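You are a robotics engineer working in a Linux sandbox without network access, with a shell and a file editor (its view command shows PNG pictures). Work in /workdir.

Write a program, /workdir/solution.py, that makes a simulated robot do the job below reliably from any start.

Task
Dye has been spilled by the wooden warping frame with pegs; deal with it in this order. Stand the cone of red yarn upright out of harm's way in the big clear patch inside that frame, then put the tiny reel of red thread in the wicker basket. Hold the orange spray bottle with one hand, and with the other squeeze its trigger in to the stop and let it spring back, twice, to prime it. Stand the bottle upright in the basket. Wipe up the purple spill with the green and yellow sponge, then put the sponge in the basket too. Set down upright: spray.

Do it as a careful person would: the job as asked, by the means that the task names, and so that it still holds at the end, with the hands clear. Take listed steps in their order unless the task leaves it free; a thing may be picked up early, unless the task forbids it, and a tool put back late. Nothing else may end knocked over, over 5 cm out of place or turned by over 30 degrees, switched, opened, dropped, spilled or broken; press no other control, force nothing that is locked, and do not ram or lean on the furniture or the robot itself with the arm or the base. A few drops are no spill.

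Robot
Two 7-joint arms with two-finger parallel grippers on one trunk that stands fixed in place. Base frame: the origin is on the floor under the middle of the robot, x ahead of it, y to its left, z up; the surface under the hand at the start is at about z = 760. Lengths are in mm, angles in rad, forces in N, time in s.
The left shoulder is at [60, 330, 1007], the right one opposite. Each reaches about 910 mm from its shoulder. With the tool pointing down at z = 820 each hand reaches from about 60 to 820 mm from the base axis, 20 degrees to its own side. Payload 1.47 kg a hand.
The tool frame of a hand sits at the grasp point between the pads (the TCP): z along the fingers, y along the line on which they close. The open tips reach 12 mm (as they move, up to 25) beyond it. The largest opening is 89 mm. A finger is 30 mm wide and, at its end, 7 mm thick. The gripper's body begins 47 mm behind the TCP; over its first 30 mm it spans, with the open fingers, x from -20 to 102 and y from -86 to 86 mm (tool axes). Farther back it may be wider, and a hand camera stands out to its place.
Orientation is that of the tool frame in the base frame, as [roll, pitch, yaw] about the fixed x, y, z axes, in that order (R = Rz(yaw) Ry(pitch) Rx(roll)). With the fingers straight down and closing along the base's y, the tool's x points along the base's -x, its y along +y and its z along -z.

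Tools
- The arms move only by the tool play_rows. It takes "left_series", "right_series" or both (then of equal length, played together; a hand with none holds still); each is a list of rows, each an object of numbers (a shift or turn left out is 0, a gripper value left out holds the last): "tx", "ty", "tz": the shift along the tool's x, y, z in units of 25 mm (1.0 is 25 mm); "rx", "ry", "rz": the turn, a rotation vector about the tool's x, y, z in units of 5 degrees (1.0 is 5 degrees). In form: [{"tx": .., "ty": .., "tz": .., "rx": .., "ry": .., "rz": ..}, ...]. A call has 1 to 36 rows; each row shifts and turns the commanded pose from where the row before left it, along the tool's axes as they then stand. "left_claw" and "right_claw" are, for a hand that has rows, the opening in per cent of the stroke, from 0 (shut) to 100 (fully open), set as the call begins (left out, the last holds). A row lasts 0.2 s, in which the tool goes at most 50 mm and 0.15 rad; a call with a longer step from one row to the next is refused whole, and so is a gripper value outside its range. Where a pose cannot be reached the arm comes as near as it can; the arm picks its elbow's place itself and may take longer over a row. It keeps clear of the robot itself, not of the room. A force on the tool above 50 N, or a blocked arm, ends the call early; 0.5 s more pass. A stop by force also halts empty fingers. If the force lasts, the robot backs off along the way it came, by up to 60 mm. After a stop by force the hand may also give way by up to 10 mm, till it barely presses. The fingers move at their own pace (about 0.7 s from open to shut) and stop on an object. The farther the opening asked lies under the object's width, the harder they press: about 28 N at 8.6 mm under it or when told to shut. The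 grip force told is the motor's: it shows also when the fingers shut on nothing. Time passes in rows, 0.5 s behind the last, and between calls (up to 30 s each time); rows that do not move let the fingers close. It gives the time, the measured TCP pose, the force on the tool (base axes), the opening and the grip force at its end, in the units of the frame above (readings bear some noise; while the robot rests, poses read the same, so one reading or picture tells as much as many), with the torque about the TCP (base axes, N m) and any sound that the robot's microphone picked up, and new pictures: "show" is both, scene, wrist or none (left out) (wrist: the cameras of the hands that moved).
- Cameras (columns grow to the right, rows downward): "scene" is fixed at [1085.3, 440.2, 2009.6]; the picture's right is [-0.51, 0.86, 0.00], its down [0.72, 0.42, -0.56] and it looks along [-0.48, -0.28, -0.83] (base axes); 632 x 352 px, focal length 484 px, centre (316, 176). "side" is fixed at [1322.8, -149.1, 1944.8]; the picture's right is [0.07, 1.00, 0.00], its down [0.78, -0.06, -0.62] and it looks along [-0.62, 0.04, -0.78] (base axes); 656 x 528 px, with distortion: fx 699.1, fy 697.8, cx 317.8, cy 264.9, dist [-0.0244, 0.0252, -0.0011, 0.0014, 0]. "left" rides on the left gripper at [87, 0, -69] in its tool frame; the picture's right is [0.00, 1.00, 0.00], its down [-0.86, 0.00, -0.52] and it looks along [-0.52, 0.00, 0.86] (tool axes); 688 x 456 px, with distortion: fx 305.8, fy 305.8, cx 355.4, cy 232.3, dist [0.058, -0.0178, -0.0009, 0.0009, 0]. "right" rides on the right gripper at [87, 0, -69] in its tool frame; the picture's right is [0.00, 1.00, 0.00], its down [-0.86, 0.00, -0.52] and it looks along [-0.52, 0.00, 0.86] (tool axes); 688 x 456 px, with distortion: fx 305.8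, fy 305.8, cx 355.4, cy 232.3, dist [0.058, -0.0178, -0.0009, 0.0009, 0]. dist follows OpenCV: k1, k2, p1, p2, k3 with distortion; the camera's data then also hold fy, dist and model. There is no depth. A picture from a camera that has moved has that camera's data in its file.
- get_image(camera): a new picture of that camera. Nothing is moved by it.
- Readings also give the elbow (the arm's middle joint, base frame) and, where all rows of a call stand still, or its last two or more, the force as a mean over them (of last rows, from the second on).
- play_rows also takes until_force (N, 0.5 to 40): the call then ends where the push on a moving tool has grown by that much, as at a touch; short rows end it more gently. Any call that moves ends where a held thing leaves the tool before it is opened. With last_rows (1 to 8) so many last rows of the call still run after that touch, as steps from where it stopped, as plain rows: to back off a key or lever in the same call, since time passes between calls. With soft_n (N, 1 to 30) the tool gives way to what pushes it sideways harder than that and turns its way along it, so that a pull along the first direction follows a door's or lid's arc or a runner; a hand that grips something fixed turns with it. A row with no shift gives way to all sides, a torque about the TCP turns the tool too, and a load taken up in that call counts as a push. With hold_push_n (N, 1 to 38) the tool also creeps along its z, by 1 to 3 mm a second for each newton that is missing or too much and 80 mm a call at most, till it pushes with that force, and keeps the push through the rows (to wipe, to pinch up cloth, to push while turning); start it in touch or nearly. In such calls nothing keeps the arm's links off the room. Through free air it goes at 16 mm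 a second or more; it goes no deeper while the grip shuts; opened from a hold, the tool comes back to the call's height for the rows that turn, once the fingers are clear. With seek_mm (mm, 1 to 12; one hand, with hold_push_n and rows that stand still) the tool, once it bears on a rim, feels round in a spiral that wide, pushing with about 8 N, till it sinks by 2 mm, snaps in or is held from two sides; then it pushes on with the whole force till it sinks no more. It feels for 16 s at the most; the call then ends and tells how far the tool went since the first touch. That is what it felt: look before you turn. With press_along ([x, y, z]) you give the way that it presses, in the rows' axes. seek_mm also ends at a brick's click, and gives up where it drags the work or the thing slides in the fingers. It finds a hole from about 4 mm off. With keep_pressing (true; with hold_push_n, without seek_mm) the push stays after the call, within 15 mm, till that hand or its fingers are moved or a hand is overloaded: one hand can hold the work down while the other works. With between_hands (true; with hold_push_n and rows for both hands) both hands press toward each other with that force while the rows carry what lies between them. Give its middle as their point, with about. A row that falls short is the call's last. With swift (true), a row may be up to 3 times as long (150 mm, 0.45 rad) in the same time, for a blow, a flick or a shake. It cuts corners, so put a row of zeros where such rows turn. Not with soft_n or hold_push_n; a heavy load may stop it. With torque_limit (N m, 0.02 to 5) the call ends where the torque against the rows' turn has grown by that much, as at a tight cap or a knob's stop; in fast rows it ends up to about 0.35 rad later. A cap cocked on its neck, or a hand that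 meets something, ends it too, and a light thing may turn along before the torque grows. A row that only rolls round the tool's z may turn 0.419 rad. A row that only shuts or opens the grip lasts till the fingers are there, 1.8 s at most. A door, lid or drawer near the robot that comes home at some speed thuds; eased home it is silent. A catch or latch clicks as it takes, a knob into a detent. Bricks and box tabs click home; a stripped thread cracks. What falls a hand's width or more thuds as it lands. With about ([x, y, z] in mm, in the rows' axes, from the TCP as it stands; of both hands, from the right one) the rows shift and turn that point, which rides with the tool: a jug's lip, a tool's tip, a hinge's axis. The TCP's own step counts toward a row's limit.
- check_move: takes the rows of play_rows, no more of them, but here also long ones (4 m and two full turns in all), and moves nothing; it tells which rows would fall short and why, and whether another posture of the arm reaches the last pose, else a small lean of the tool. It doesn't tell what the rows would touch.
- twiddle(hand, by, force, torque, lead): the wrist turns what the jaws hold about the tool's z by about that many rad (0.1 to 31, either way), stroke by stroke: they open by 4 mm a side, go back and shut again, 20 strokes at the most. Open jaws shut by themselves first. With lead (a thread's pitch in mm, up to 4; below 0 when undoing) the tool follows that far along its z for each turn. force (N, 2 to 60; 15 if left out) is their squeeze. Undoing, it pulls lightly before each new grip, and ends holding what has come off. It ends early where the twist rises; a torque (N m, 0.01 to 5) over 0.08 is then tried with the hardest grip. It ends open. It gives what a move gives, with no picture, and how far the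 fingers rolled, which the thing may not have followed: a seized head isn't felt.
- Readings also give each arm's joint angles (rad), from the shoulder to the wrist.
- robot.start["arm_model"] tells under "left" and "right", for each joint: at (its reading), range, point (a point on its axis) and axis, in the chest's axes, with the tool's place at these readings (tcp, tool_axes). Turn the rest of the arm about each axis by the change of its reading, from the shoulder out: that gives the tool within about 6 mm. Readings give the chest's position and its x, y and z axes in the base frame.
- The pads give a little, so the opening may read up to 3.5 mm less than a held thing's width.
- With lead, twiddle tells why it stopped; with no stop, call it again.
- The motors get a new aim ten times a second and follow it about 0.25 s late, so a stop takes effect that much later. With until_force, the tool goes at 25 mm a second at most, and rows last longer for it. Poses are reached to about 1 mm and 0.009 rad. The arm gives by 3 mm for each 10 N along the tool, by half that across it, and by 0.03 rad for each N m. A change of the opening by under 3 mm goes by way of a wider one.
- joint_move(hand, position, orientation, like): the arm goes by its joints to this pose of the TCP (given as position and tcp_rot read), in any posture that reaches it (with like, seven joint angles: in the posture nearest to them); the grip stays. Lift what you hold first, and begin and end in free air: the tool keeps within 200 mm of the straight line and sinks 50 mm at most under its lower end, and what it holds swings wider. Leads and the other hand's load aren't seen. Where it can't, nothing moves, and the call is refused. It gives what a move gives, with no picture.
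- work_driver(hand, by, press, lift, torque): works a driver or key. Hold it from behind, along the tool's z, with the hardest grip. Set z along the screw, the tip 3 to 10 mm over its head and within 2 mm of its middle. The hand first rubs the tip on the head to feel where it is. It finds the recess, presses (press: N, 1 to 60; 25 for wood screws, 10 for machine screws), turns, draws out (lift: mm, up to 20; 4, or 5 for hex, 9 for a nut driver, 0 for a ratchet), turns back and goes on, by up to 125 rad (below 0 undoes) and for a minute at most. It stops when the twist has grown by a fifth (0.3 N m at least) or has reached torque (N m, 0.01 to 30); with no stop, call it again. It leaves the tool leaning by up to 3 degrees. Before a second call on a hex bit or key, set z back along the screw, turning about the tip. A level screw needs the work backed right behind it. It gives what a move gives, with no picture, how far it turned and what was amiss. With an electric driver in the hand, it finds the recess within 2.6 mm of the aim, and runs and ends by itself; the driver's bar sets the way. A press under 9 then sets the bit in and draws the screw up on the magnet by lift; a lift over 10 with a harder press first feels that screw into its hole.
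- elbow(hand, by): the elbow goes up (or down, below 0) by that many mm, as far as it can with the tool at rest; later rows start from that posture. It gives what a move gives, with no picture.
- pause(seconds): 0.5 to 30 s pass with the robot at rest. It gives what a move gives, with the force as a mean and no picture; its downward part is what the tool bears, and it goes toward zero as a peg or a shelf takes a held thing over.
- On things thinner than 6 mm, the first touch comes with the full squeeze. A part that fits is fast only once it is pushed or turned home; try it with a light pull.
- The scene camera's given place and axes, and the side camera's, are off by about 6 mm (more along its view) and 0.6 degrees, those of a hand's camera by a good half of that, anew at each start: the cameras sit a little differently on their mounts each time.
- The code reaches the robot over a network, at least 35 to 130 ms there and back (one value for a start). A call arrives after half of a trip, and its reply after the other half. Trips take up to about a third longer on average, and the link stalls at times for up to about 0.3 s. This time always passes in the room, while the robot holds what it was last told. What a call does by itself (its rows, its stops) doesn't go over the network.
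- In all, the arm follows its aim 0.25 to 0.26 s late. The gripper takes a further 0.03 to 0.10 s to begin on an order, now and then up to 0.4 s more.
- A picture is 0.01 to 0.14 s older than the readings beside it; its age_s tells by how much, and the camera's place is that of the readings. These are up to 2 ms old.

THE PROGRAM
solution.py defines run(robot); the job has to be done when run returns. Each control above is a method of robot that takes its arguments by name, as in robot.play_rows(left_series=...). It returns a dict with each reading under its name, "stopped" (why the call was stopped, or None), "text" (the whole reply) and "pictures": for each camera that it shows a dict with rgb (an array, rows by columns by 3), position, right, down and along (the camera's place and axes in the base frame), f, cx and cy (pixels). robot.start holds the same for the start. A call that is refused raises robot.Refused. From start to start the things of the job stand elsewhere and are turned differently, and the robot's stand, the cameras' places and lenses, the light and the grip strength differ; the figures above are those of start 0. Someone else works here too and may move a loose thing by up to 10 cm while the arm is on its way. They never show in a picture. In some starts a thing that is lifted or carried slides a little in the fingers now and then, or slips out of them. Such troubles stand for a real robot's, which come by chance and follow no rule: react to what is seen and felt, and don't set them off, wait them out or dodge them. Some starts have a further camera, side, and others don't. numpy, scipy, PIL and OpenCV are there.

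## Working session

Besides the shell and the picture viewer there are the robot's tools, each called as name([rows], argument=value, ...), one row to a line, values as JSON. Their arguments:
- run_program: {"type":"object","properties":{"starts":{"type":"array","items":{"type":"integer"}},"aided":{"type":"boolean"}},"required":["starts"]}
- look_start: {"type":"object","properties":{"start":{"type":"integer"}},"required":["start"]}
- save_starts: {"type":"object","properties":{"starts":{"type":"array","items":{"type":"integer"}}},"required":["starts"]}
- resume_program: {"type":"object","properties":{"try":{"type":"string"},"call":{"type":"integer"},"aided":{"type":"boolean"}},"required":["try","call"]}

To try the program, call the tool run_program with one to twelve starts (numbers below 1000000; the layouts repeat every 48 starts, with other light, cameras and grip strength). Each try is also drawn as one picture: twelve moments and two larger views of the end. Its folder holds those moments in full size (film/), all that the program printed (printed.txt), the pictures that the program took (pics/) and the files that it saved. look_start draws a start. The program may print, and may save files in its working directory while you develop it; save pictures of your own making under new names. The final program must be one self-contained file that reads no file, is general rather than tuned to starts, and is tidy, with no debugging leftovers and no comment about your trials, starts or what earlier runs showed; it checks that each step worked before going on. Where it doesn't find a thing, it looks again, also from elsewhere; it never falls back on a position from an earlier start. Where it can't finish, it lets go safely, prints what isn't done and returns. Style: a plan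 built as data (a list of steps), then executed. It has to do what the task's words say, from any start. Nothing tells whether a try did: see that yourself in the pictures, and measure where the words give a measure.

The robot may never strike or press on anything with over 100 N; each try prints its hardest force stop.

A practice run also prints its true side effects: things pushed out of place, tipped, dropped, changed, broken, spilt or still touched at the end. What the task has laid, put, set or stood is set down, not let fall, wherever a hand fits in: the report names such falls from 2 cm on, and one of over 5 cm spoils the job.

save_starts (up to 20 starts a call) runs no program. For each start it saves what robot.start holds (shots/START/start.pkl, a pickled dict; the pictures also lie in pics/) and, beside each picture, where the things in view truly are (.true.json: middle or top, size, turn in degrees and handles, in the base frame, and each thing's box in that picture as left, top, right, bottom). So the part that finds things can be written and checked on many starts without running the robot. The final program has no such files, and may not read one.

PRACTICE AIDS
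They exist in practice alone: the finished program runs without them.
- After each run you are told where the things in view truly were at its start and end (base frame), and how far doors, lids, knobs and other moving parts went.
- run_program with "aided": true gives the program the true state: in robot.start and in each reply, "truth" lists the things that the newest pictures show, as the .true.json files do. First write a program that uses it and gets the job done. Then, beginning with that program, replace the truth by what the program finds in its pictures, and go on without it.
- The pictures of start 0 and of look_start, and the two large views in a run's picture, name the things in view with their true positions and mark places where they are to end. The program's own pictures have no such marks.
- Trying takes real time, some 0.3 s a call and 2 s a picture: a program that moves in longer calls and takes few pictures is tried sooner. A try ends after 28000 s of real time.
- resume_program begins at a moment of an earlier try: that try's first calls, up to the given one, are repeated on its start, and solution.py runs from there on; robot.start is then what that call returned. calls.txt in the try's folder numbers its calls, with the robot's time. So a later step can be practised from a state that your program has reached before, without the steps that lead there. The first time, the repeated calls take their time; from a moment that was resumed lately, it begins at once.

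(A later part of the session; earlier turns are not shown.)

View /workdir/dev/r.png

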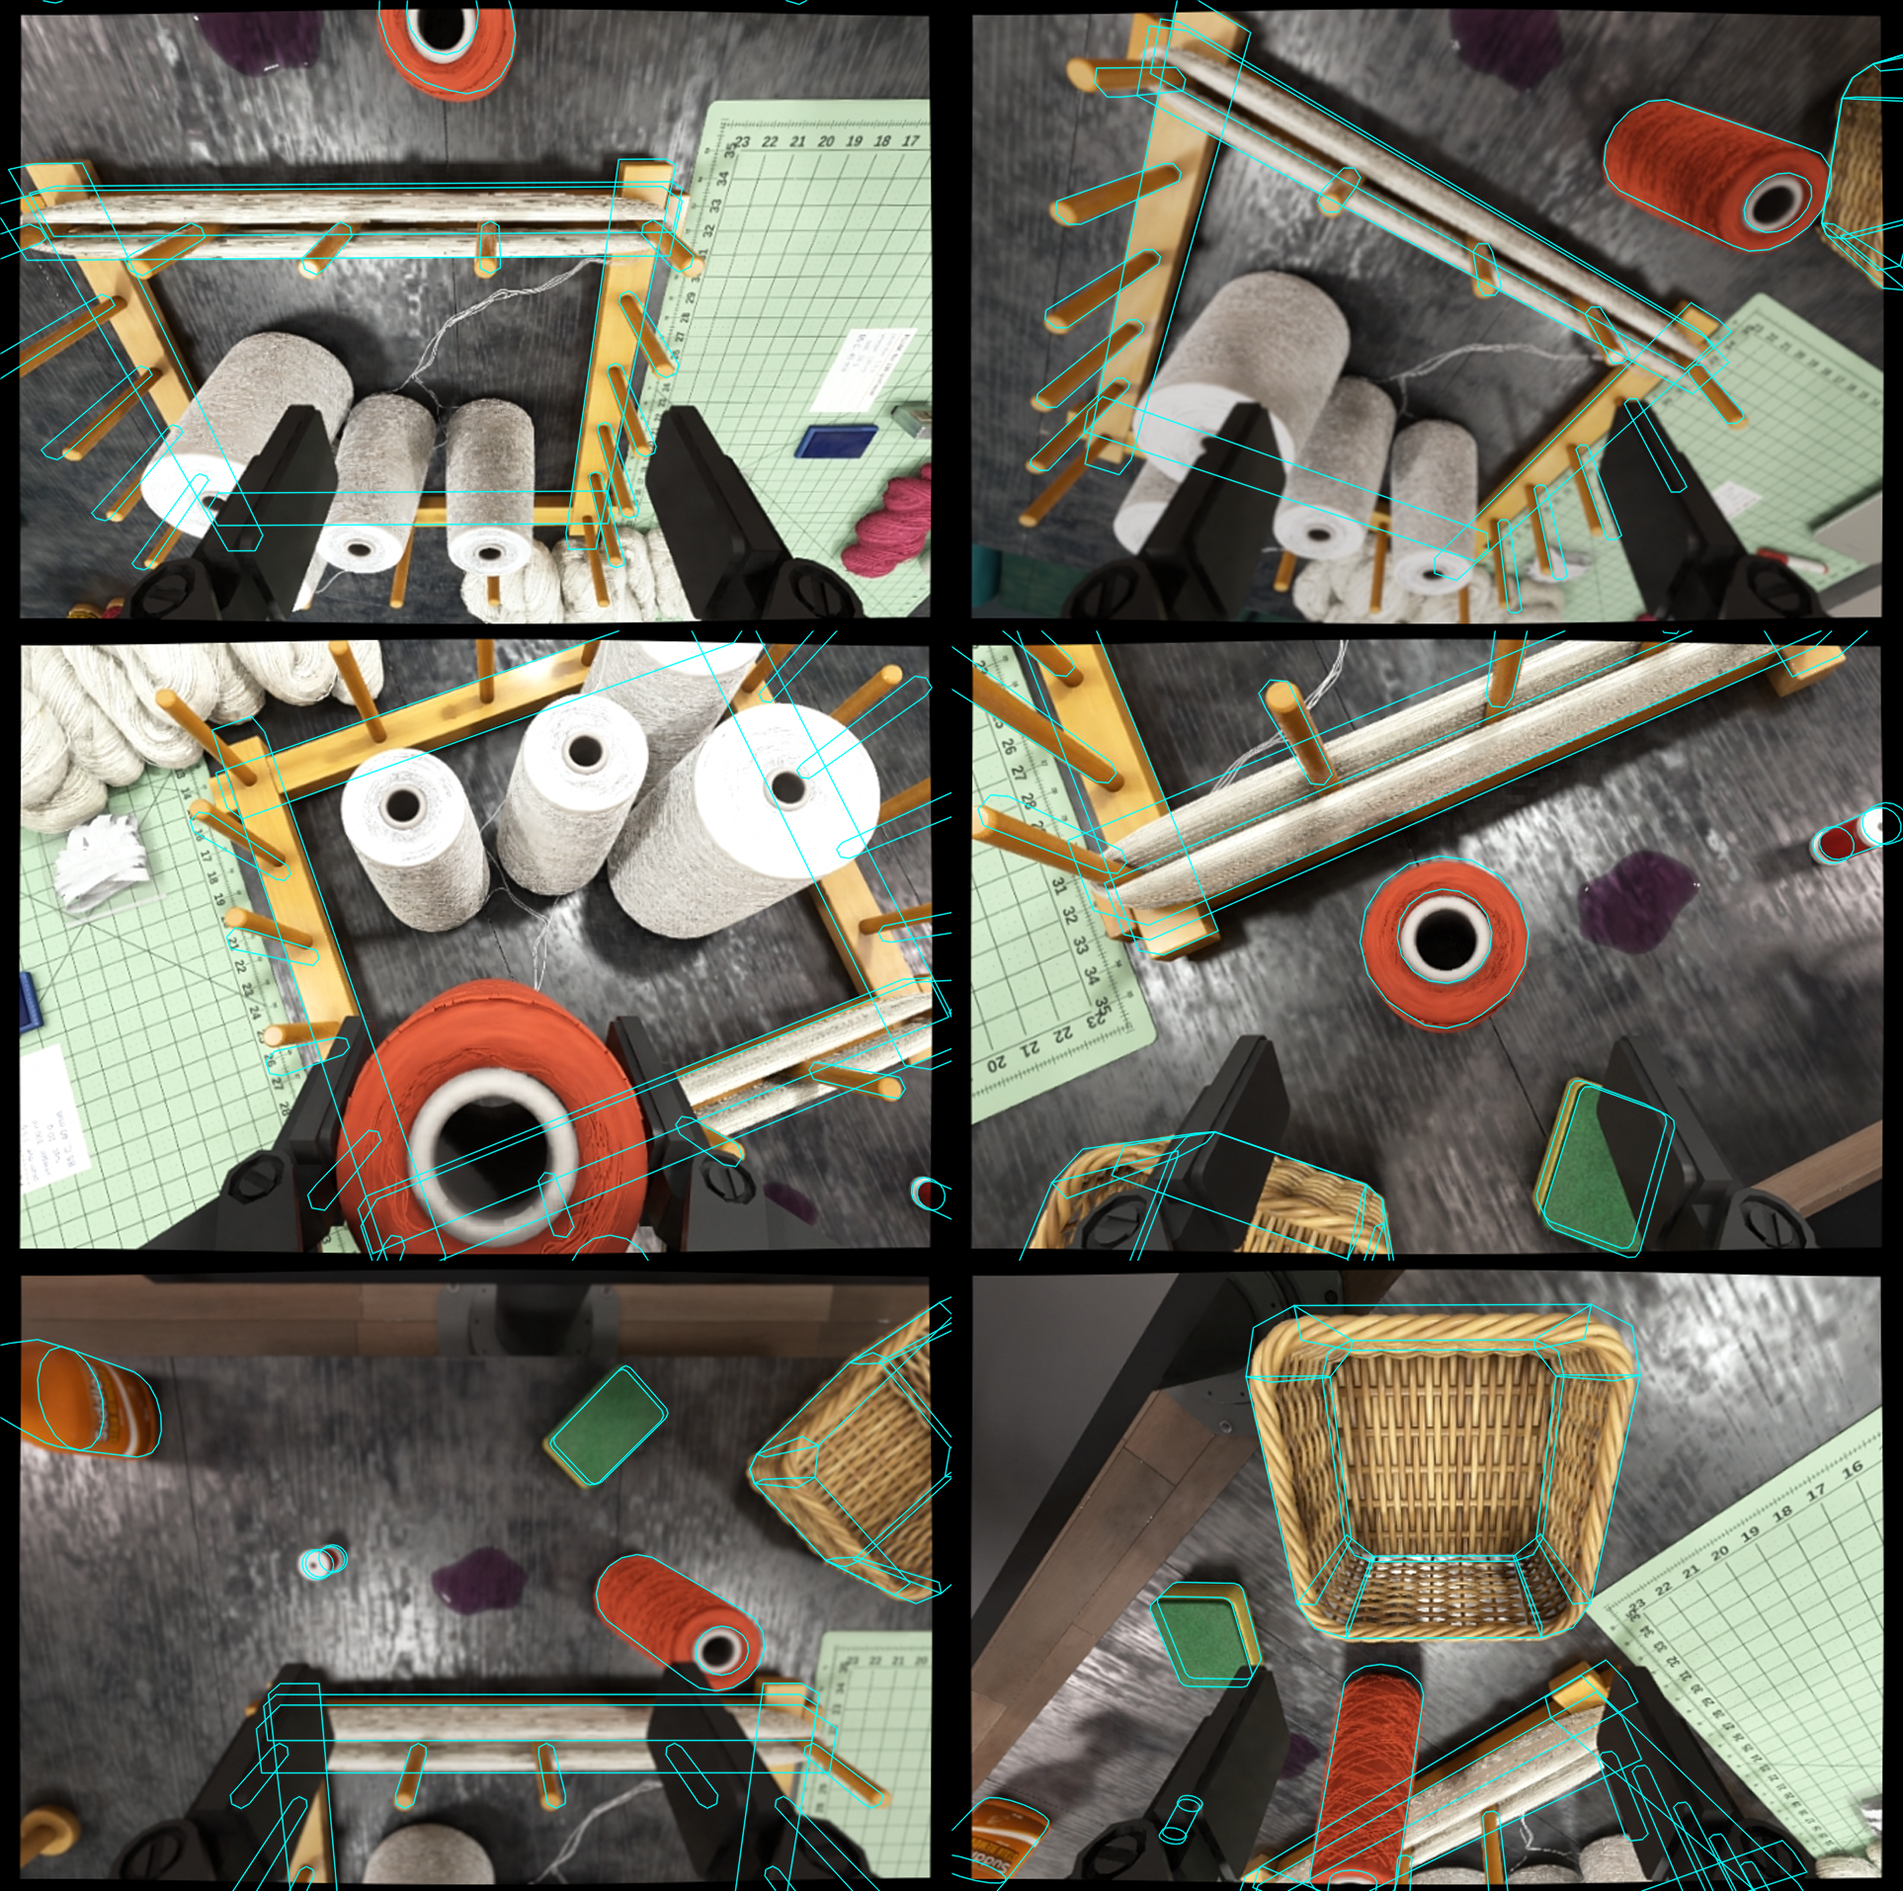

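```bash
cd /workdir; ls; ls src dev runs; cat src/a_head.py src/b_shapes.py
```

```text
dev
pics
runs
shots
solution.py
src
start0
dev:
build.sh
colours.py
common.py
crop.png
crop.py
e1.py
e2.py
e3.py
e4.py
e5.py
lib0.py
list.py
m_scene.png
m_side.png
mont.py
ov.py
r.png
r2.png
rect.py
s1.png
s2.png
sheet.py
sol.py

runs:
004_start0
005_start0
006_start0
007_start0
008_start0
008_start5

src:
a_head.py
b_shapes.py
c_vision.py
"""Deal with a dye spill beside a warping frame, with two arms.

The job is the list PLAN at the end of this file. Things are found by fitting their shapes to the
colours in the scene and hand pictures. Grips and paths are chosen by their clearance to those
shapes. Every step is repeated until the pictures and readings show that it has worked.

Lengths are in mm and angles in degrees. A pose is a 4 x 4 matrix in the base frame.
"""
from dataclasses import dataclass
from functools import lru_cache
from itertools import product

import cv2
import numpy as np
from scipy.spatial import ConvexHull
from scipy.spatial.transform import Rotation

TABLE = 760.0
X, Y, Z = np.eye(3)
SIDES = {"left": 1, "right": -1}


# ---------------------------------------------------------------------------------------- geometry

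def pose(position=(0, 0, 0), axes=np.eye(3)):
    matrix = np.eye(4)
    matrix[:3, :3], matrix[:3, 3] = axes, position
    return matrix


def turn(axis, degrees):
    """The rotation matrix about a unit axis."""
    return cv2.Rodrigues(np.radians(degrees) * np.asarray(axis, float))[0]


def shifted(at, by):
    return pose(at[:3, 3] + by, at[:3, :3])


def placed(at, points):
    return points @ at[:3, :3].T + at[:3, 3]


def inverse(at):
    return pose(-at[:3, :3].T @ at[:3, 3], at[:3, :3].T)


def unit(vector):
    return np.asarray(vector, float) / max(np.linalg.norm(vector), 1e-9)


def distance(a, b):
    return float(np.linalg.norm(a[:3, 3] - b[:3, 3]))


def angle(a, b):
    """The angle between the orientations of two poses."""
    return float(np.degrees(np.arccos(np.clip((np.sum(a[:3, :3] * b[:3, :3]) - 1) / 2, -1, 1))))


def slant(direction):
    """The angle between a unit direction and straight up."""
    return float(np.degrees(np.arccos(np.clip(direction[2], -1, 1))))


def wrapped(degrees):
    return (degrees + 180) % 360 - 180


def tool_pose(position, heading, tilt):
    """A hand with its camera toward `heading` and its fingers tilted toward there as well."""
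    return pose(position, turn(Z, heading) @ turn(Y, -tilt) @ np.diag([1.0, -1.0, -1.0]))


# ------------------------------------------------------------------------------------------ shapes

def ring(z, radius, depth=None, at=(0, 0), count=16):
    around = np.linspace(0, 2 * np.pi, count, endpoint=False)
    return np.c_[at[0] + radius * np.cos(around), at[1] + (depth or radius) * np.sin(around),
                 np.full(count, z)]


def box(xs, ys, zs):
    return np.array(list(product(xs, ys, zs)), float)


def slab(outline, half_width):
    """An outline of (x, z) points, widened along y."""
    return np.array([(x, y, z) for x, z in outline for y in (-half_width, half_width)], float)


def rounded(z, half_x, half_y, radius):
    """The twelve points round a rectangle with rounded corners."""
    around = np.radians([90 * corner + step for corner in range(4) for step in (0, 45, 90)])
    signs = np.repeat([(1, 1), (-1, 1), (-1, -1), (1, -1)], 3, axis=0)
    flat = signs * (half_x - radius, half_y - radius) + radius * np.c_[np.cos(around), np.sin(around)]
    return np.c_[flat, np.full(12, z)]


class Part:
    """A convex piece of one colour."""

    def __init__(self, colour, *points):
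        self.colour = colour
        self.corners = np.vstack(points)
        self.middle = (self.corners.min(0) + self.corners.max(0)) / 2
        self.half = (self.corners.max(0) - self.corners.min(0)) / 2
        self.hull = ConvexHull(self.corners)
        self.planes = np.unique(self.hull.equations.round(3), axis=0)

    def surface(self, spacing):
        """Points spread over the faces, about `spacing` apart, the corners among them."""
        points = [self.corners]
        for a, b, c in self.corners[self.hull.simplices]:
            steps = int(2 * max(map(np.linalg.norm, (a - b, b - c, c - a))) / spacing) + 1
            u, v = np.nonzero(np.add.outer(np.arange(steps + 1), np.arange(steps + 1)) <= steps)
            points.append(a + np.outer(u, b - a) / steps + np.outer(v, c - a) / steps)
        points = np.vstack(points)
        return points[np.unique(np.round(points / spacing), axis=0, return_index=True)[1]]


@dataclass(frozen=True)
class Grip:
    """Where the pads can take a thing, in its own frame."""
    point: tuple
    across: tuple         # the line on which the fingers close
    width: float          # the opening that is read while it is held
    opening: float        # the opening to come and go with
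    squeeze: float = 0.0  # the opening to ask for
    cost: float = 0.0


class Shape:
    """A kind of thing. Its frame has its origin under its middle, with z up when it stands."""

    def __init__(self, name, parts, key, rests=(np.eye(3),), period=360, grips=()):
        self.name, self.parts, self.key, self.period, self.grips = name, parts, key, period, grips
        self.corners = np.vstack([part.corners for part in parts])
        self.middle = (self.corners.min(0) + self.corners.max(0)) / 2
        self.radius = np.linalg.norm(self.corners - self.middle, axis=1).max()
        self.rests = rests

    def resting(self, xy, heading, rest=np.eye(3), floor=TABLE):
        """Its pose when it rests on a floor with its middle over `xy`."""
        axes = turn(Z, heading) @ rest
        return pose([*(xy[:2] - (axes @ self.middle)[:2]), floor - (self.corners @ axes[2]).min()], axes)

    def centre(self, at):
        return placed(at, self.middle)

    def bottom(self, at):
        return placed(at, self.corners)[:, 2].min()


def round_grips(height, width, opening, cost=0.0):
    return [Grip((0, 0, height), tuple(turn(Z, heading) @ Y), width, opening, cost=cost)
            for heading in range(0, 180, 15)]


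def basket_parts():
    rings = [rounded(0, 77, 77, 20), rounded(8, 72, 72, 15), rounded(89, 80, 80, 17), rounded(85, 93, 93, 28)]
    spans = [(3 * corner + a, 3 * corner + b) for corner in range(4) for a, b in ((0, 2), (2, 3))]
    walls = [Part("wicker", *[r[np.arange(a, b + 1) % 12] for r in rings]) for a, b in spans]
    return walls + [Part("wicker", rings[0], rounded(BASKET_FLOOR, 77, 77, 20))]


def frame_parts():
    """Seen from the middle of the rail that bears the hank, with x into the frame."""
    parts = [Part("wood", box((x - 20, x + 20), (-290, 290), (0, 26))) for x in (0, FRAME_DEPTH)]
    parts.append(Part("hank", box((-23, 23), (-270, 270), (30, 76))))
    pegs = [(0, y, 76, 141) for y in (-250, -120, 0, 120, 250)]
    for y in (-250, 250):
        parts.append(Part("wood", box((-45, FRAME_DEPTH + 45), (y - 20, y + 20), (26, 50))))
        pegs += [(x, y, 50, 160) for x in (77, 162, 247, 332)]
    return parts + [Part("wood", ring(low, 8, at=(x, y), count=6), ring(high, 8, at=(x, y), count=6))
                    for x, y, low, high in pegs]


BASKET_FLOOR = 8.0
FRAME_DEPTH = 448.0
FRAME_INSIDE = ((23, FRAME_DEPTH - 20), (-230, 230))

CONE = Shape("cone of red yarn",
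             [Part("red", ring(0, 41), ring(169, 29.5)), Part("core", ring(169, 16), ring(174, 16))],
             key="red", rests=(np.eye(3), turn(Y, 93.9)),
             grips=round_grips(145, 66, 89))
REEL = Shape("reel of red thread",
             [Part("white", ring(0, 14), ring(4, 14)), Part("crimson", ring(4, 12.5), ring(39, 12.5)),
              Part("white", ring(39, 14), ring(43, 14))],
             key="crimson", rests=(np.eye(3), turn(Y, 90)), period=180,
             grips=round_grips(21.5, 27, 64))
BOTTLE = Shape("spray bottle",
               [Part("label", ring(0, 38, 23), ring(8, 40, 25), ring(66, 40, 26)),
                Part("orange", ring(66, 40, 26), ring(84, 39, 25), ring(105, 29.5, 20.5), ring(136, 13.5)),
                Part("orange", ring(136, 13.5), ring(161, 13.3)),
                Part("amber", ring(161, 16), ring(181, 16)),
                Part("amber", ring(181, 10), ring(194, 10)),
                Part("white", slab([(-34, 200), (-30, 218), (-22, 222), (45, 225), (45, 202), (10, 194),
                                    (-18, 193)], 12)),
                Part("white", slab([(-40, 184), (-34, 200), (-18, 193), (-34, 181)], 11)),
                Part("amber", box((45, 59), (-8, 8), (206, 222))),
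                Part("amber", slab([(33, 200), (42, 200), (47, 174), (39, 174)], 7)),
                Part("amber", slab([(39, 174), (47, 174), (44, 155), (39, 155)], 7))],
               key="orange", rests=(np.eye(3), turn(X, 95), turn(X, -95)),
               grips=[Grip((0, 0, 208), tuple(Y), 24, 70), Grip((0, 0, 144), tuple(X), 30, 47, cost=20)])
SPONGE = Shape("sponge",
               [Part("yellow", rounded(0, 45, 30, 6), rounded(22, 45, 30, 6)),
                Part("green", rounded(22, 45, 30, 6), rounded(32, 45, 30, 6))],
               key="green", rests=(np.eye(3), turn(X, 180), turn(X, 90), turn(X, -90)), period=180,
               grips=[Grip((x, 0, 16), tuple(Y), 41, 84, squeeze=38, cost=abs(x) / 4) for x in (-10, 0, 10)])
BASKET = Shape("wicker basket", basket_parts(), key="wicker", period=90)
FRAME = Shape("warping frame", frame_parts(), key="wood")
```

```bash
cd /workdir; cat src/c_vision.py; cat dev/build.sh dev/common.py dev/ov.py
```

```text
# ------------------------------------------------------------------------------------------ vision

# The hue (degrees) and saturation spans of each colour, after white balance.
COLOURS = {
    "red": ((6.5, 17), (0.5, 1.1)),
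    "crimson": ((-16, 6.5), (0.42, 1.1)),
    "orange": ((18, 31), (0.66, 1.1)),
    "amber": ((22, 47), (0.55, 1.1)),
    "wicker": ((27.5, 44), (0.25, 0.78)),
    "wood": ((27, 46), (0.4, 1.1)),
    "yellow": ((42, 65), (0.33, 1.1)),
    "green": ((112, 158), (0.26, 0.8)),
    "purple": ((-88, -28), (0.2, 1.1)),
}
PALE = ("white", "hank")
MIXED = {"label": "orange", "core": "red"}  # partly of that colour, partly white or black


def within(values, span, soft):
    return np.clip(np.minimum(values - span[0], span[1] - values) / soft + 0.5, 0, 1)


class View:
    """A picture, straightened and white-balanced, with the camera that took it."""

    def __init__(self, picture, near, shift=(0, 0)):
        self.near = near
        self.origin = np.array(picture["position"], float)
        self.axes = np.array([picture["right"], picture["down"], picture["along"]], float)
        self.focal = np.array([picture["f"], picture.get("fy", picture["f"])], float)
        self.centre = np.array([picture["cx"], picture["cy"]], float)
        rgb = picture["rgb"].astype(np.float32)
        self.size = np.array(rgb.shape[1::-1])
        self.open = np.ones(rgb.shape[:2], np.float32)
        if picture.get("dist") is not None:
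            lens = np.array([[self.focal[0], 0, self.centre[0]], [0, self.focal[1], self.centre[1]], Z])
            rgb, self.open = (cv2.undistort(a, lens, np.array(picture["dist"], float)) for a in (rgb, self.open))
        self.centre += shift
        rgb = cv2.GaussianBlur(rgb, (0, 0), 0.9 if near else 0.6) + 2
        logs = np.log(rgb[::4, ::4].reshape(-1, 3))
        tints = logs - logs.mean(1, keepdims=True)
        grey = (np.abs(tints).max(1) < 0.2) & (logs.mean(1) > np.log(35)) & (logs.max(1) < np.log(250))
        if grey.sum() > 200:
            rgb /= np.exp(np.median(tints[grey], axis=0))
        hue, self.saturation, self.value = cv2.split(cv2.cvtColor(rgb / 255, cv2.COLOR_RGB2HSV))
        self.hue = (hue + 90) % 360 - 90
        self.maps = {}

    def project(self, points):
        """Pixels and depths of points."""
        seen = (points - self.origin) @ self.axes.T
        return self.centre + self.focal * seen[..., :2] / np.maximum(seen[..., 2:], 1.0), seen[..., 2]

    def on_level(self, pixels, height):
        """Where the rays through pixels meet a level plane."""
        flat = (np.atleast_2d(pixels) - self.centre) / self.focal
        rays = np.c_[flat, np.ones(len(flat))] @ self.axes
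        return self.origin + rays * ((height - self.origin[2]) / np.minimum(rays[:, 2:], -0.02))

    def sample(self, image, points):
        """An image's values at a grid of points in the room; nought where they are out of sight."""
        pixels, depth = self.project(points)
        pixels[depth < 20] = -10
        return cv2.remap(image, pixels.astype(np.float32), None, cv2.INTER_LINEAR)

    def outlines(self, parts, at):
        """The parts that lie in front of the camera with their outlines, the farthest first."""
        eye = placed(inverse(at), self.origin)
        found = []
        for part in sorted(parts, key=lambda p: -np.sum(np.maximum(np.abs(eye - p.middle) - p.half, 0) ** 2)):
            pixels, depth = self.project(placed(at, part.corners))
            if depth.min() > 8:
                found.append((part, cv2.convexHull(pixels.astype(np.float32))[:, 0]))
        return found

    def covered(self, parts, at, margin):
        """A mask of the pixels within `margin` of some parts."""
        mask = np.zeros(self.open.shape, np.uint8)
        for _, outline in self.outlines(parts, at):
            cv2.fillConvexPoly(mask, outline.round().astype(np.int32), 1)
        return cv2.dilate(mask, np.ones((2 * margin + 1,) * 2, np.uint8)) > 0

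    def hide(self, mask):
        """From now on these pixels tell nothing."""
        self.open[mask] = 0
        self.maps.clear()

    def match(self, colour):
        """How well each pixel has a colour, from 0 to 1."""
        if colour not in self.maps:
            if colour in PALE:
                score = within(self.saturation, (-1, 0.2), 0.08) * within(self.value, (0.56, 9), 0.2)
            else:
                hues, saturations = COLOURS[MIXED.get(colour, colour)]
                score = (within(self.hue, hues, 3) * within(self.saturation, saturations, 0.12)
                         * within(self.value, (0.09, 9), 0.05))
            self.maps[colour] = score * self.open
        return self.maps[colour]

    def evidence(self, colour):
        """How much each pixel speaks for or against a part of this colour lying there."""
        if (colour,) not in self.maps:
            match = self.match(colour)
            other_thing = np.maximum(within(self.saturation, (0.3, 9), 0.1), self.match("white"))
            against = np.maximum(self.open - match, 0) * (1 - 0.6 * other_thing)
            if colour in MIXED:
                against *= (1 - self.match("white")) * (colour != "core")
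            self.maps[(colour,)] = (0.5 if colour in PALE else 1.0) * (match - against)
        return self.maps[(colour,)]

    def patches(self, shape, at):
        """For each colour of a thing: the window that it covers, and its mask in that window."""
        outlines = self.outlines(shape.parts, at)
        if not outlines:
            return []
        pixels = np.vstack([outline for _, outline in outlines])
        low = np.clip(pixels.min(0), 0, self.size).astype(int)
        high = np.clip(pixels.max(0) + 2, 0, self.size).astype(int)
        if (high - low < 2).any():
            return []
        colours = sorted({part.colour for part, _ in outlines})
        labels = np.zeros((high - low)[::-1], np.uint8)
        for part, outline in outlines:
            cv2.fillConvexPoly(labels, ((outline - low) * 16).astype(np.int32),
                               colours.index(part.colour) + 1, shift=4)
        window = np.s_[low[1]:high[1], low[0]:high[0]]
        return [(colour, window, labels == index + 1) for index, colour in enumerate(colours)]

    def score(self, shape, at):
        return sum(float(self.evidence(colour)[window][mask].sum())
                   for colour, window, mask in self.patches(shape, at))

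    def agreement(self, shape, at):
        """The share of a thing's coloured pixels that look right, and the share of it in sight."""
        right = total = 0.0
        for colour, window, mask in self.patches(shape, at):
            if colour in COLOURS:
                right += float(self.match(colour)[window][mask].sum())
                total += float(self.open[window][mask].sum())
        pixels, depth = self.project(placed(at, shape.corners))
        inside = (depth > 8) & (pixels >= 0).all(1) & (pixels < self.size - 1).all(1)
        columns, rows = pixels[inside].astype(int).T
        return right / max(total, 12.0), float(self.open[rows, columns].sum()) / len(pixels)

    def blobs(self, colour, least):
        """The middles of the largest patches of a colour."""
        _, _, stats, middles = cv2.connectedComponentsWithStats((self.match(colour) > 0.5).astype(np.uint8))
        order = np.argsort(-stats[1:, cv2.CC_STAT_AREA])[:8] + 1
        return [middles[index] for index in order if stats[index, cv2.CC_STAT_AREA] >= least]


def climb(score, count, step, finest):
    """Maximise a function of `count` offsets by a pattern search; give the offsets and the score."""
    best = np.zeros(count)
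    top = score(best)
    while step >= finest:
        start = best
        for direction in np.eye(count):
            for trial in (best + step * direction, best - step * direction):
                value = score(trial)
                if value > top:
                    best, top = trial, value
                    break
        if best is start:
            step /= 2
            continue
        while (value := score(2 * best - start)) > top:
            start, best, top = best, 2 * best - start, value
    return best, top


def fit(shape, at, views, shifts=(X, Y), turns=(Z,), pivot=None, step=8.0, finest=0.5):
    """Move a thing along and about the given axes to where it fits the views best."""
    pivot = shape.centre(at) if pivot is None else pivot
    shifts, turns = np.reshape(shifts, (-1, 3)), np.reshape(turns, (-1, 3))

    def moved(offsets):
        axes = cv2.Rodrigues(offsets[len(shifts):] @ turns / min(shape.radius, 200))[0]
        return pose(pivot - axes @ pivot + offsets[:len(shifts)] @ shifts, axes) @ at

    offsets, top = climb(lambda o: sum(view.score(shape, moved(o)) for view in views),
                         len(shifts) + len(turns), step, finest)
    return moved(offsets), top


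def quality(shape, at, views):
    """How well a thing at this pose agrees with the view that shows it best, from 0 to 1."""
    return max((right * min(1.0, shown / 0.5) for right, shown in (v.agreement(shape, at) for v in views)),
               default=0.0)


def best_fit(shape, guesses, views, keep=5, **freedom):
    """Fit the most promising guesses roughly and the best of them finely."""
    guesses = sorted(guesses, key=lambda at: -sum(view.score(shape, at) for view in views))[:keep]
    rough = max((fit(shape, at, views, step=16, finest=4, **freedom) for at in guesses), key=lambda f: f[1])
    return fit(shape, rough[0], views, step=4, **freedom)


#!/bin/bash
cd /workdir/src; cat [a-y]_*.py > /workdir/dev/sol.py
import pickle, json, glob, numpy as np, os
def load(s):
    st=pickle.load(open(f'/workdir/shots/{s}/start.pkl','rb'))
    tr={}
    for f in glob.glob(f'/workdir/shots/{s}/pics/*.true.json'):
        for t in json.load(open(f))['things']:
            tr.setdefault(t['name'],t)
    return st,tr
from common import *
from sol import *
def overlay(view,rgb,items,scale=1):
    im=rgb[:,:,::-1].copy()
    im=cv2.resize(im,None,fx=scale,fy=scale,interpolation=cv2.INTER_CUBIC)
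    for shape,at in items:
        for part,o in view.outlines(shape.parts if hasattr(shape,'parts') else shape,at):
            cv2.polylines(im,[(((o+.5)*scale-.5)*16).astype(np.int32)],True,(255,255,0),1,cv2.LINE_AA,4)
    return im
def straight(p):
    if p.get('dist') is None: return p['rgb']
    K=np.array([[p['f'],0,p['cx']],[0,p.get('fy',p['f']),p['cy']],[0,0,1]])
    return cv2.undistort(np.ascontiguousarray(p['rgb']),K,np.array(p['dist'],float))
def true_poses(tr):
    out={}
    def c(n): return np.array(tr[n]['centre'],float)
    def up(shape,n,add=0):
        if n in tr and tr[n]['tilt']<3:
            ax=turn(Z,tr[n]['yaw']+add); out[shape]=pose(c(n)-ax@shape.middle,ax)
    up(CONE,'small yarn cone'); up(REEL,'thread spool'); up(BASKET,'wicker basket'); up(BOTTLE,'stain remover spray',180)
    if 'sponge' in tr:
        k=np.array(tr['sponge']['corners'])[:,:2]; e=[k[1]-k[0],k[2]-k[1]]; e=max(e,key=np.linalg.norm)
        ax=turn(Z,np.degrees(np.arctan2(e[1],e[0]))); out[SPONGE]=pose(c('sponge')-ax@SPONGE.middle,ax)
    if 'space inside the warping board' in tr: out[FRAME]=pose(np.array(tr['space inside the warping board']['top'])-[124,120,0])
    return out
```

```bash
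cd /workdir; cat dev/lib0.py dev/e5.py; cat dev/rect.py dev/sheet.py
```

```text
import numpy as np, pickle, time
from scipy.spatial.transform import Rotation as Rot
def frame(p,R):
    T=np.eye(4); T[:3,:3]=R; T[:3,3]=p; return T
def Rz(a): return Rot.from_euler('z',a,degrees=True).as_matrix()
def Ry(a): return Rot.from_euler('y',a,degrees=True).as_matrix()
def Rx(a): return Rot.from_euler('x',a,degrees=True).as_matrix()
DOWN=np.diag([-1.,1,-1])
def tool(p,yaw=0,tilt=0,roll=0):
    # tilt>0 : fingers point toward heading yaw, camera under ; roll about tool z
    return frame(p,Rz(yaw)@Ry(-tilt)@DOWN@Rz(roll))
class Bot:
    def __init__(s,robot):
        s.r=robot; s.last=robot.start; s.log=[]; s.truth={}
        s.take(robot.start)
    def take(s,rep,tag=''):
        if 'left_position' in rep: s.last=rep
        for t in rep.get('truth',[]) or []: s.truth[t['name']]=t
        for c,p in (rep.get('pictures') or {}).items():
            s.log.append(dict(cam=c,pic=p,truth=rep.get('truth'),tag=tag,state={k:v for k,v in s.last.items() if k not in('pictures','truth')}))
        return rep
    def pose(s,h): return frame(s.last[h+'_position'],Rot.from_euler('xyz',s.last[h+'_tcp_rot']).as_matrix())
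    def rows(s,A,B,mm=40,rad=0.12):
        rv=Rot.from_matrix(A[:3,:3].T@B[:3,:3]).as_rotvec(); d=B[:3,3]-A[:3,3]
        n=max(1,int(np.ceil(max(np.linalg.norm(d)/mm,np.linalg.norm(rv)/rad))))
        out=[]
        for i in range(n):
            R=A[:3,:3]@Rot.from_rotvec(rv*i/n).as_matrix()
            t=R.T@d/n/25; r=np.degrees(rv/n)/5
            out.append(dict(tx=t[0],ty=t[1],tz=t[2],rx=r[0],ry=r[1],rz=r[2]))
        return [{k:float(v) for k,v in r.items()} for r in out]
    def go(s,h,B,mm=40,rad=0.12,quiet=False,**kw):
        rows=s.rows(s.pose(h),B,mm,rad)
        for i in range(0,len(rows),36):
            rep=s.take(s.r.play_rows(**{h+'_series':rows[i:i+36]},**kw))
            if rep['stopped']: break
        P=s.pose(h)
        if not quiet: print(h,'->',B[:3,3].round(),'err',(P[:3,3]-B[:3,3]).round(1),round(np.degrees(Rot.from_matrix(P[:3,:3].T@B[:3,:3]).magnitude()),2),'q',rep[h+'_joint angles'],'F',rep[h+'_contact_force'],'w',rep[h+'_gripper_width'],'stop',rep['stopped'])
        return rep
    def claw(s,h,mm,n=1,**kw):
        rep=s.take(s.r.play_rows(**{h+'_series':[{'tx':0.}]*n,h+'_claw':float(np.clip(mm/0.89,0,100))},**kw))
        print(h,'claw',mm,'w',rep[h+'_gripper_width'],'gf',rep[h+'_grasp_force'],'F',rep['left_contact_force'],rep['right_contact_force'],rep['stopped'])
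        return rep
    def look(s,c,tag=''):
        return s.take(s.r.get_image(camera=c),tag)
    def save(s,name='log.pkl'):
        pickle.dump(s.log,open(name,'wb'))
def aim(target,yaw,elev,dist):
    # tool pose whose camera looks at target from heading yaw, elev degrees down
    R=Rz(yaw)@Ry(-(90-elev-31.2))@DOWN
    look=R@np.array([-.52,0,.855]); cam=np.array(target)-dist*look
    return frame(cam-R@np.array([87,0,-69.]),R)
class Bot2(Bot):
    def __init__(s,robot):
        super().__init__(robot); s.cmd={h:s.pose(h) for h in('left','right')}
    def go(s,h,B,mm=40,rad=0.12,quiet=False,**kw):
        rows=s.rows(s.cmd[h],B,mm,rad)
        for i in range(0,len(rows),36):
            rep=s.take(s.r.play_rows(**{h+'_series':rows[i:i+36]},**kw))
            if rep['stopped']: break
        P=s.pose(h); s.cmd[h]=P if rep['stopped'] or 'hold_push_n' in kw else B
        if not quiet: print(h,'->',B[:3,3].round(),'err',(P[:3,3]-B[:3,3]).round(1),round(np.degrees(Rot.from_matrix(P[:3,:3].T@B[:3,:3]).magnitude()),2),'q',rep[h+'_joint angles'],'F',rep[h+'_contact_force'],'w',rep[h+'_gripper_width'],'stop',rep['stopped'], [k for k in rep if not k.startswith(('left_','right_','chest','left joints','right joints')) and k not in('stopped','text','clock','truth','pictures')])
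        return rep
    def by(s,h,d,**kw):
        T=s.cmd[h].copy(); T[:3,3]+=d; return s.go(h,T,**kw)
def run(robot):
    b=Bot2(robot)
    def tr(n): t=b.truth[n]; print('   ',n,t['centre'],t['yaw'],t['tilt'])
    if b.truth['stain remover spray']['tilt']<10:
        b.claw('left',1)
        c=np.array(b.truth['wicker basket']['centre']); yaw=b.truth['wicker basket']['yaw']+90
        R=Rz(yaw)
        b.go('left',tool([c[0],c[1],1000],yaw))
        b.go('left',tool([c[0],c[1],820],yaw))
        b.by('left',[0,0,-40],mm=2,until_force=3)
        for z,s in ((803,1),(803,-1),(850,1),(850,-1)):
            c=np.array(b.truth['wicker basket']['centre'])
            b.go('left',tool([c[0],c[1],z],yaw),quiet=True)
            d=48 if z>830 else 40
            p=c+R@[0,s*0,0]
            # sideways along the closing axis only when high, else along tool x
            ax=R@np.array([s,0,0.])
            b.go('left',tool([*(c+ax*(68 if z>830 else 62))[:2],z],yaw),mm=4,quiet=True); b.look('scene')
            c2=np.array(b.truth['wicker basket']['centre']); print(z,s,'tcp-centre',(b.pose('left')[:3,3]-c2)@ax,'moved',(c2-c)@ax,b.last['left_contact_force']); tr('wicker basket')
        b.by('left',[0,0,200])
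        return
    t=b.truth['stain remover spray']; g=b.truth['stain remover spray trigger']
    ya=-np.array(g['axis']); c=np.array(t['centre']); pv=np.array(g['pivot'])-c
    # pivot in bottle axes (27,0,90.5) from box centre
    ya/=np.linalg.norm(ya); pv-=ya*(pv@ya); e1=pv/np.linalg.norm(pv); e2=np.cross(ya,e1)
    best=None
    for s in (1,-1):
        a=np.arctan2(27,90.5)*s; za=e1*np.cos(a)+e2*np.sin(a); xa=(pv-90.5*za)/27
        h=np.array(g['handles'][0])-c; err=np.linalg.norm(h-38*xa-63*za)
        if best is None or err<best[0]: best=(err,xa,za)
    _,xa,za=best; print(best); ya=np.cross(za,xa)
    B=frame(c-9.5*xa-112.5*za,np.c_[xa,ya,za]); print(B.round(2))
    n=ya*np.sign(ya[2])
    zt=-(n*np.cos(np.radians(20))+za*np.sin(np.radians(20))); xt=za-zt*(za@zt); xt/=np.linalg.norm(xt)
    G=frame(B[:3,3]+68*za,np.c_[xt,np.cross(zt,xt),zt])
    b.go('right',tool([400,-480,1130],0,0))
    b.go('left',tool([300,-100,1080],50,0))
    up=G.copy(); up[:3,3]-=90*zt; hi=up.copy(); hi[2,3]=1050
    print(robot.check_move(left_series=b.rows(b.cmd['left'],hi,2000,3)+b.rows(hi,G,2000,3))['text'])
    b.go('left',hi); b.go('left',up); b.look('left'); b.go('left',G,until_force=6); b.look('left'); b.claw('left',0); b.look('left'); tr('stain remover spray')
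    b.by('left',[0,0,80],mm=15); b.look('left'); tr('stain remover spray')
    hold=np.linalg.inv(B)@G
    T=b.cmd['left'].copy(); T[:3,3]=[330,-120,880]; b.go('left',T)
    h=np.degrees(np.arctan2(za[1],za[0])); print('head heading',h)
    k=np.cross(za,[0,0,1.]); Rup=Rot.from_rotvec(k/np.linalg.norm(k)*np.arccos(za[2])).as_matrix()
    U=frame([340,-110,790],Rz(30)@Rup@B[:3,:3])
    print(robot.check_move(left_series=b.rows(b.cmd['left'],U@hold,2000,3))['text'])
    b.go('left',U@hold); b.look('scene'); b.look('left'); tr('stain remover spray')
    b.by('left',[0,0,-40],mm=3,until_force=4); b.claw('left',89); b.by('left',-90*b.cmd['left'][:3,2]); b.look('left'); b.look('scene'); tr('stain remover spray')
import numpy as np, cv2, json
def loadpic(path):
    p=json.load(open(path+'.json')); p['rgb']=cv2.imread(path+'.png')[:,:,::-1]; return p
def project(p,P):
    P=np.asarray(P,float); d=P-np.array(p['position'])
    z=d@np.array(p['along']); x=d@np.array(p['right'])/z; y=d@np.array(p['down'])/z
    k=p.get('dist')
    if k is not None:
        r2=x*x+y*y; f=1+k[0]*r2+k[1]*r2**2+k[4]*r2**3
        x,y=x*f+2*k[2]*x*y+k[3]*(r2+2*x*x), y*f+k[2]*(r2+2*y*y)+2*k[3]*x*y
        x=np.where((z>0)&(r2<2.5),x,-9)
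    return np.stack([p['f']*x+p['cx'],p.get('fy',p['f'])*y+p['cy']],-1)
def ray(p,uv):
    K=np.array([[p['f'],0,p['cx']],[0,p.get('fy',p['f']),p['cy']],[0,0,1]])
    n=cv2.undistortPoints(np.array(uv,float).reshape(-1,1,2),K,np.array(p.get('dist',[0]*5),float)).reshape(-1,2)
    d=n[:,:1]*np.array(p['right'])+n[:,1:]*np.array(p['down'])+np.array(p['along'])
    return d/np.linalg.norm(d,axis=1,keepdims=True)
def tri(obs):
    A=np.zeros((3,3));b=np.zeros(3)
    for p,uv in obs:
        d=ray(p,uv)[0]; M=np.eye(3)-np.outer(d,d); A+=M; b+=M@np.array(p['position'])
    X=np.linalg.solve(A,b)
    return X.round(1),[np.linalg.norm(project(p,X)-uv).round(1) for p,uv in obs]
def rect(p,o,u,v,ur,vr,k,step=10):
    us=np.arange(ur[0],ur[1],1/k); vs=np.arange(vr[1],vr[0],-1/k)
    U,V=np.meshgrid(us,vs); P=np.array(o)+U[...,None]*np.array(u)+V[...,None]*np.array(v)
    m=project(p,P).astype(np.float32)
    im=cv2.remap(np.ascontiguousarray(p['rgb'][:,:,::-1]),m[...,0],m[...,1],cv2.INTER_CUBIC)
    g=im.copy()
    for a in range(int(np.ceil(ur[0]/step))*step,ur[1],step):
        x=int(round((a-ur[0])*k)); cv2.line(g,(x,0),(x,im.shape[0]),(255,255,0),1)
    for a in range(int(np.ceil(vr[0]/step))*step,vr[1],step):
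        y=int(round((vr[1]-a)*k)); cv2.line(g,(0,y),(im.shape[1],y),(255,255,0),1)
    im=cv2.addWeighted(im,0.7,g,0.3,0)
    for a in range(int(np.ceil(ur[0]/step/2))*step*2,ur[1],step*2): cv2.putText(im,str(a),(int((a-ur[0])*k)-10,12),0,0.42,(0,255,255),1)
    for a in range(int(np.ceil(vr[0]/step))*step,vr[1],step): cv2.putText(im,str(a),(0,int((vr[1]-a)*k)+4),0,0.42,(0,255,255),1)
    return im
import cv2,sys,glob,numpy as np,os
out=sys.argv[1]; cols=int(sys.argv[2]); fs=sys.argv[3:]
ims=[]
for f in fs:
    im=cv2.imread(f); c=np.zeros((456,688,3),np.uint8)
    k=min(688/im.shape[1],456/im.shape[0]); im=cv2.resize(im,None,fx=k,fy=k,interpolation=cv2.INTER_AREA)[:456,:688]
    c[:im.shape[0],:im.shape[1]]=im
    cv2.putText(c,os.path.basename(f),(5,20),0,0.6,(0,255,255),2); ims.append(c)
while len(ims)%cols: ims.append(np.zeros_like(ims[0]))
cv2.imwrite(out,np.vstack([np.hstack(ims[i:i+cols]) for i in range(0,len(ims),cols)]))
```

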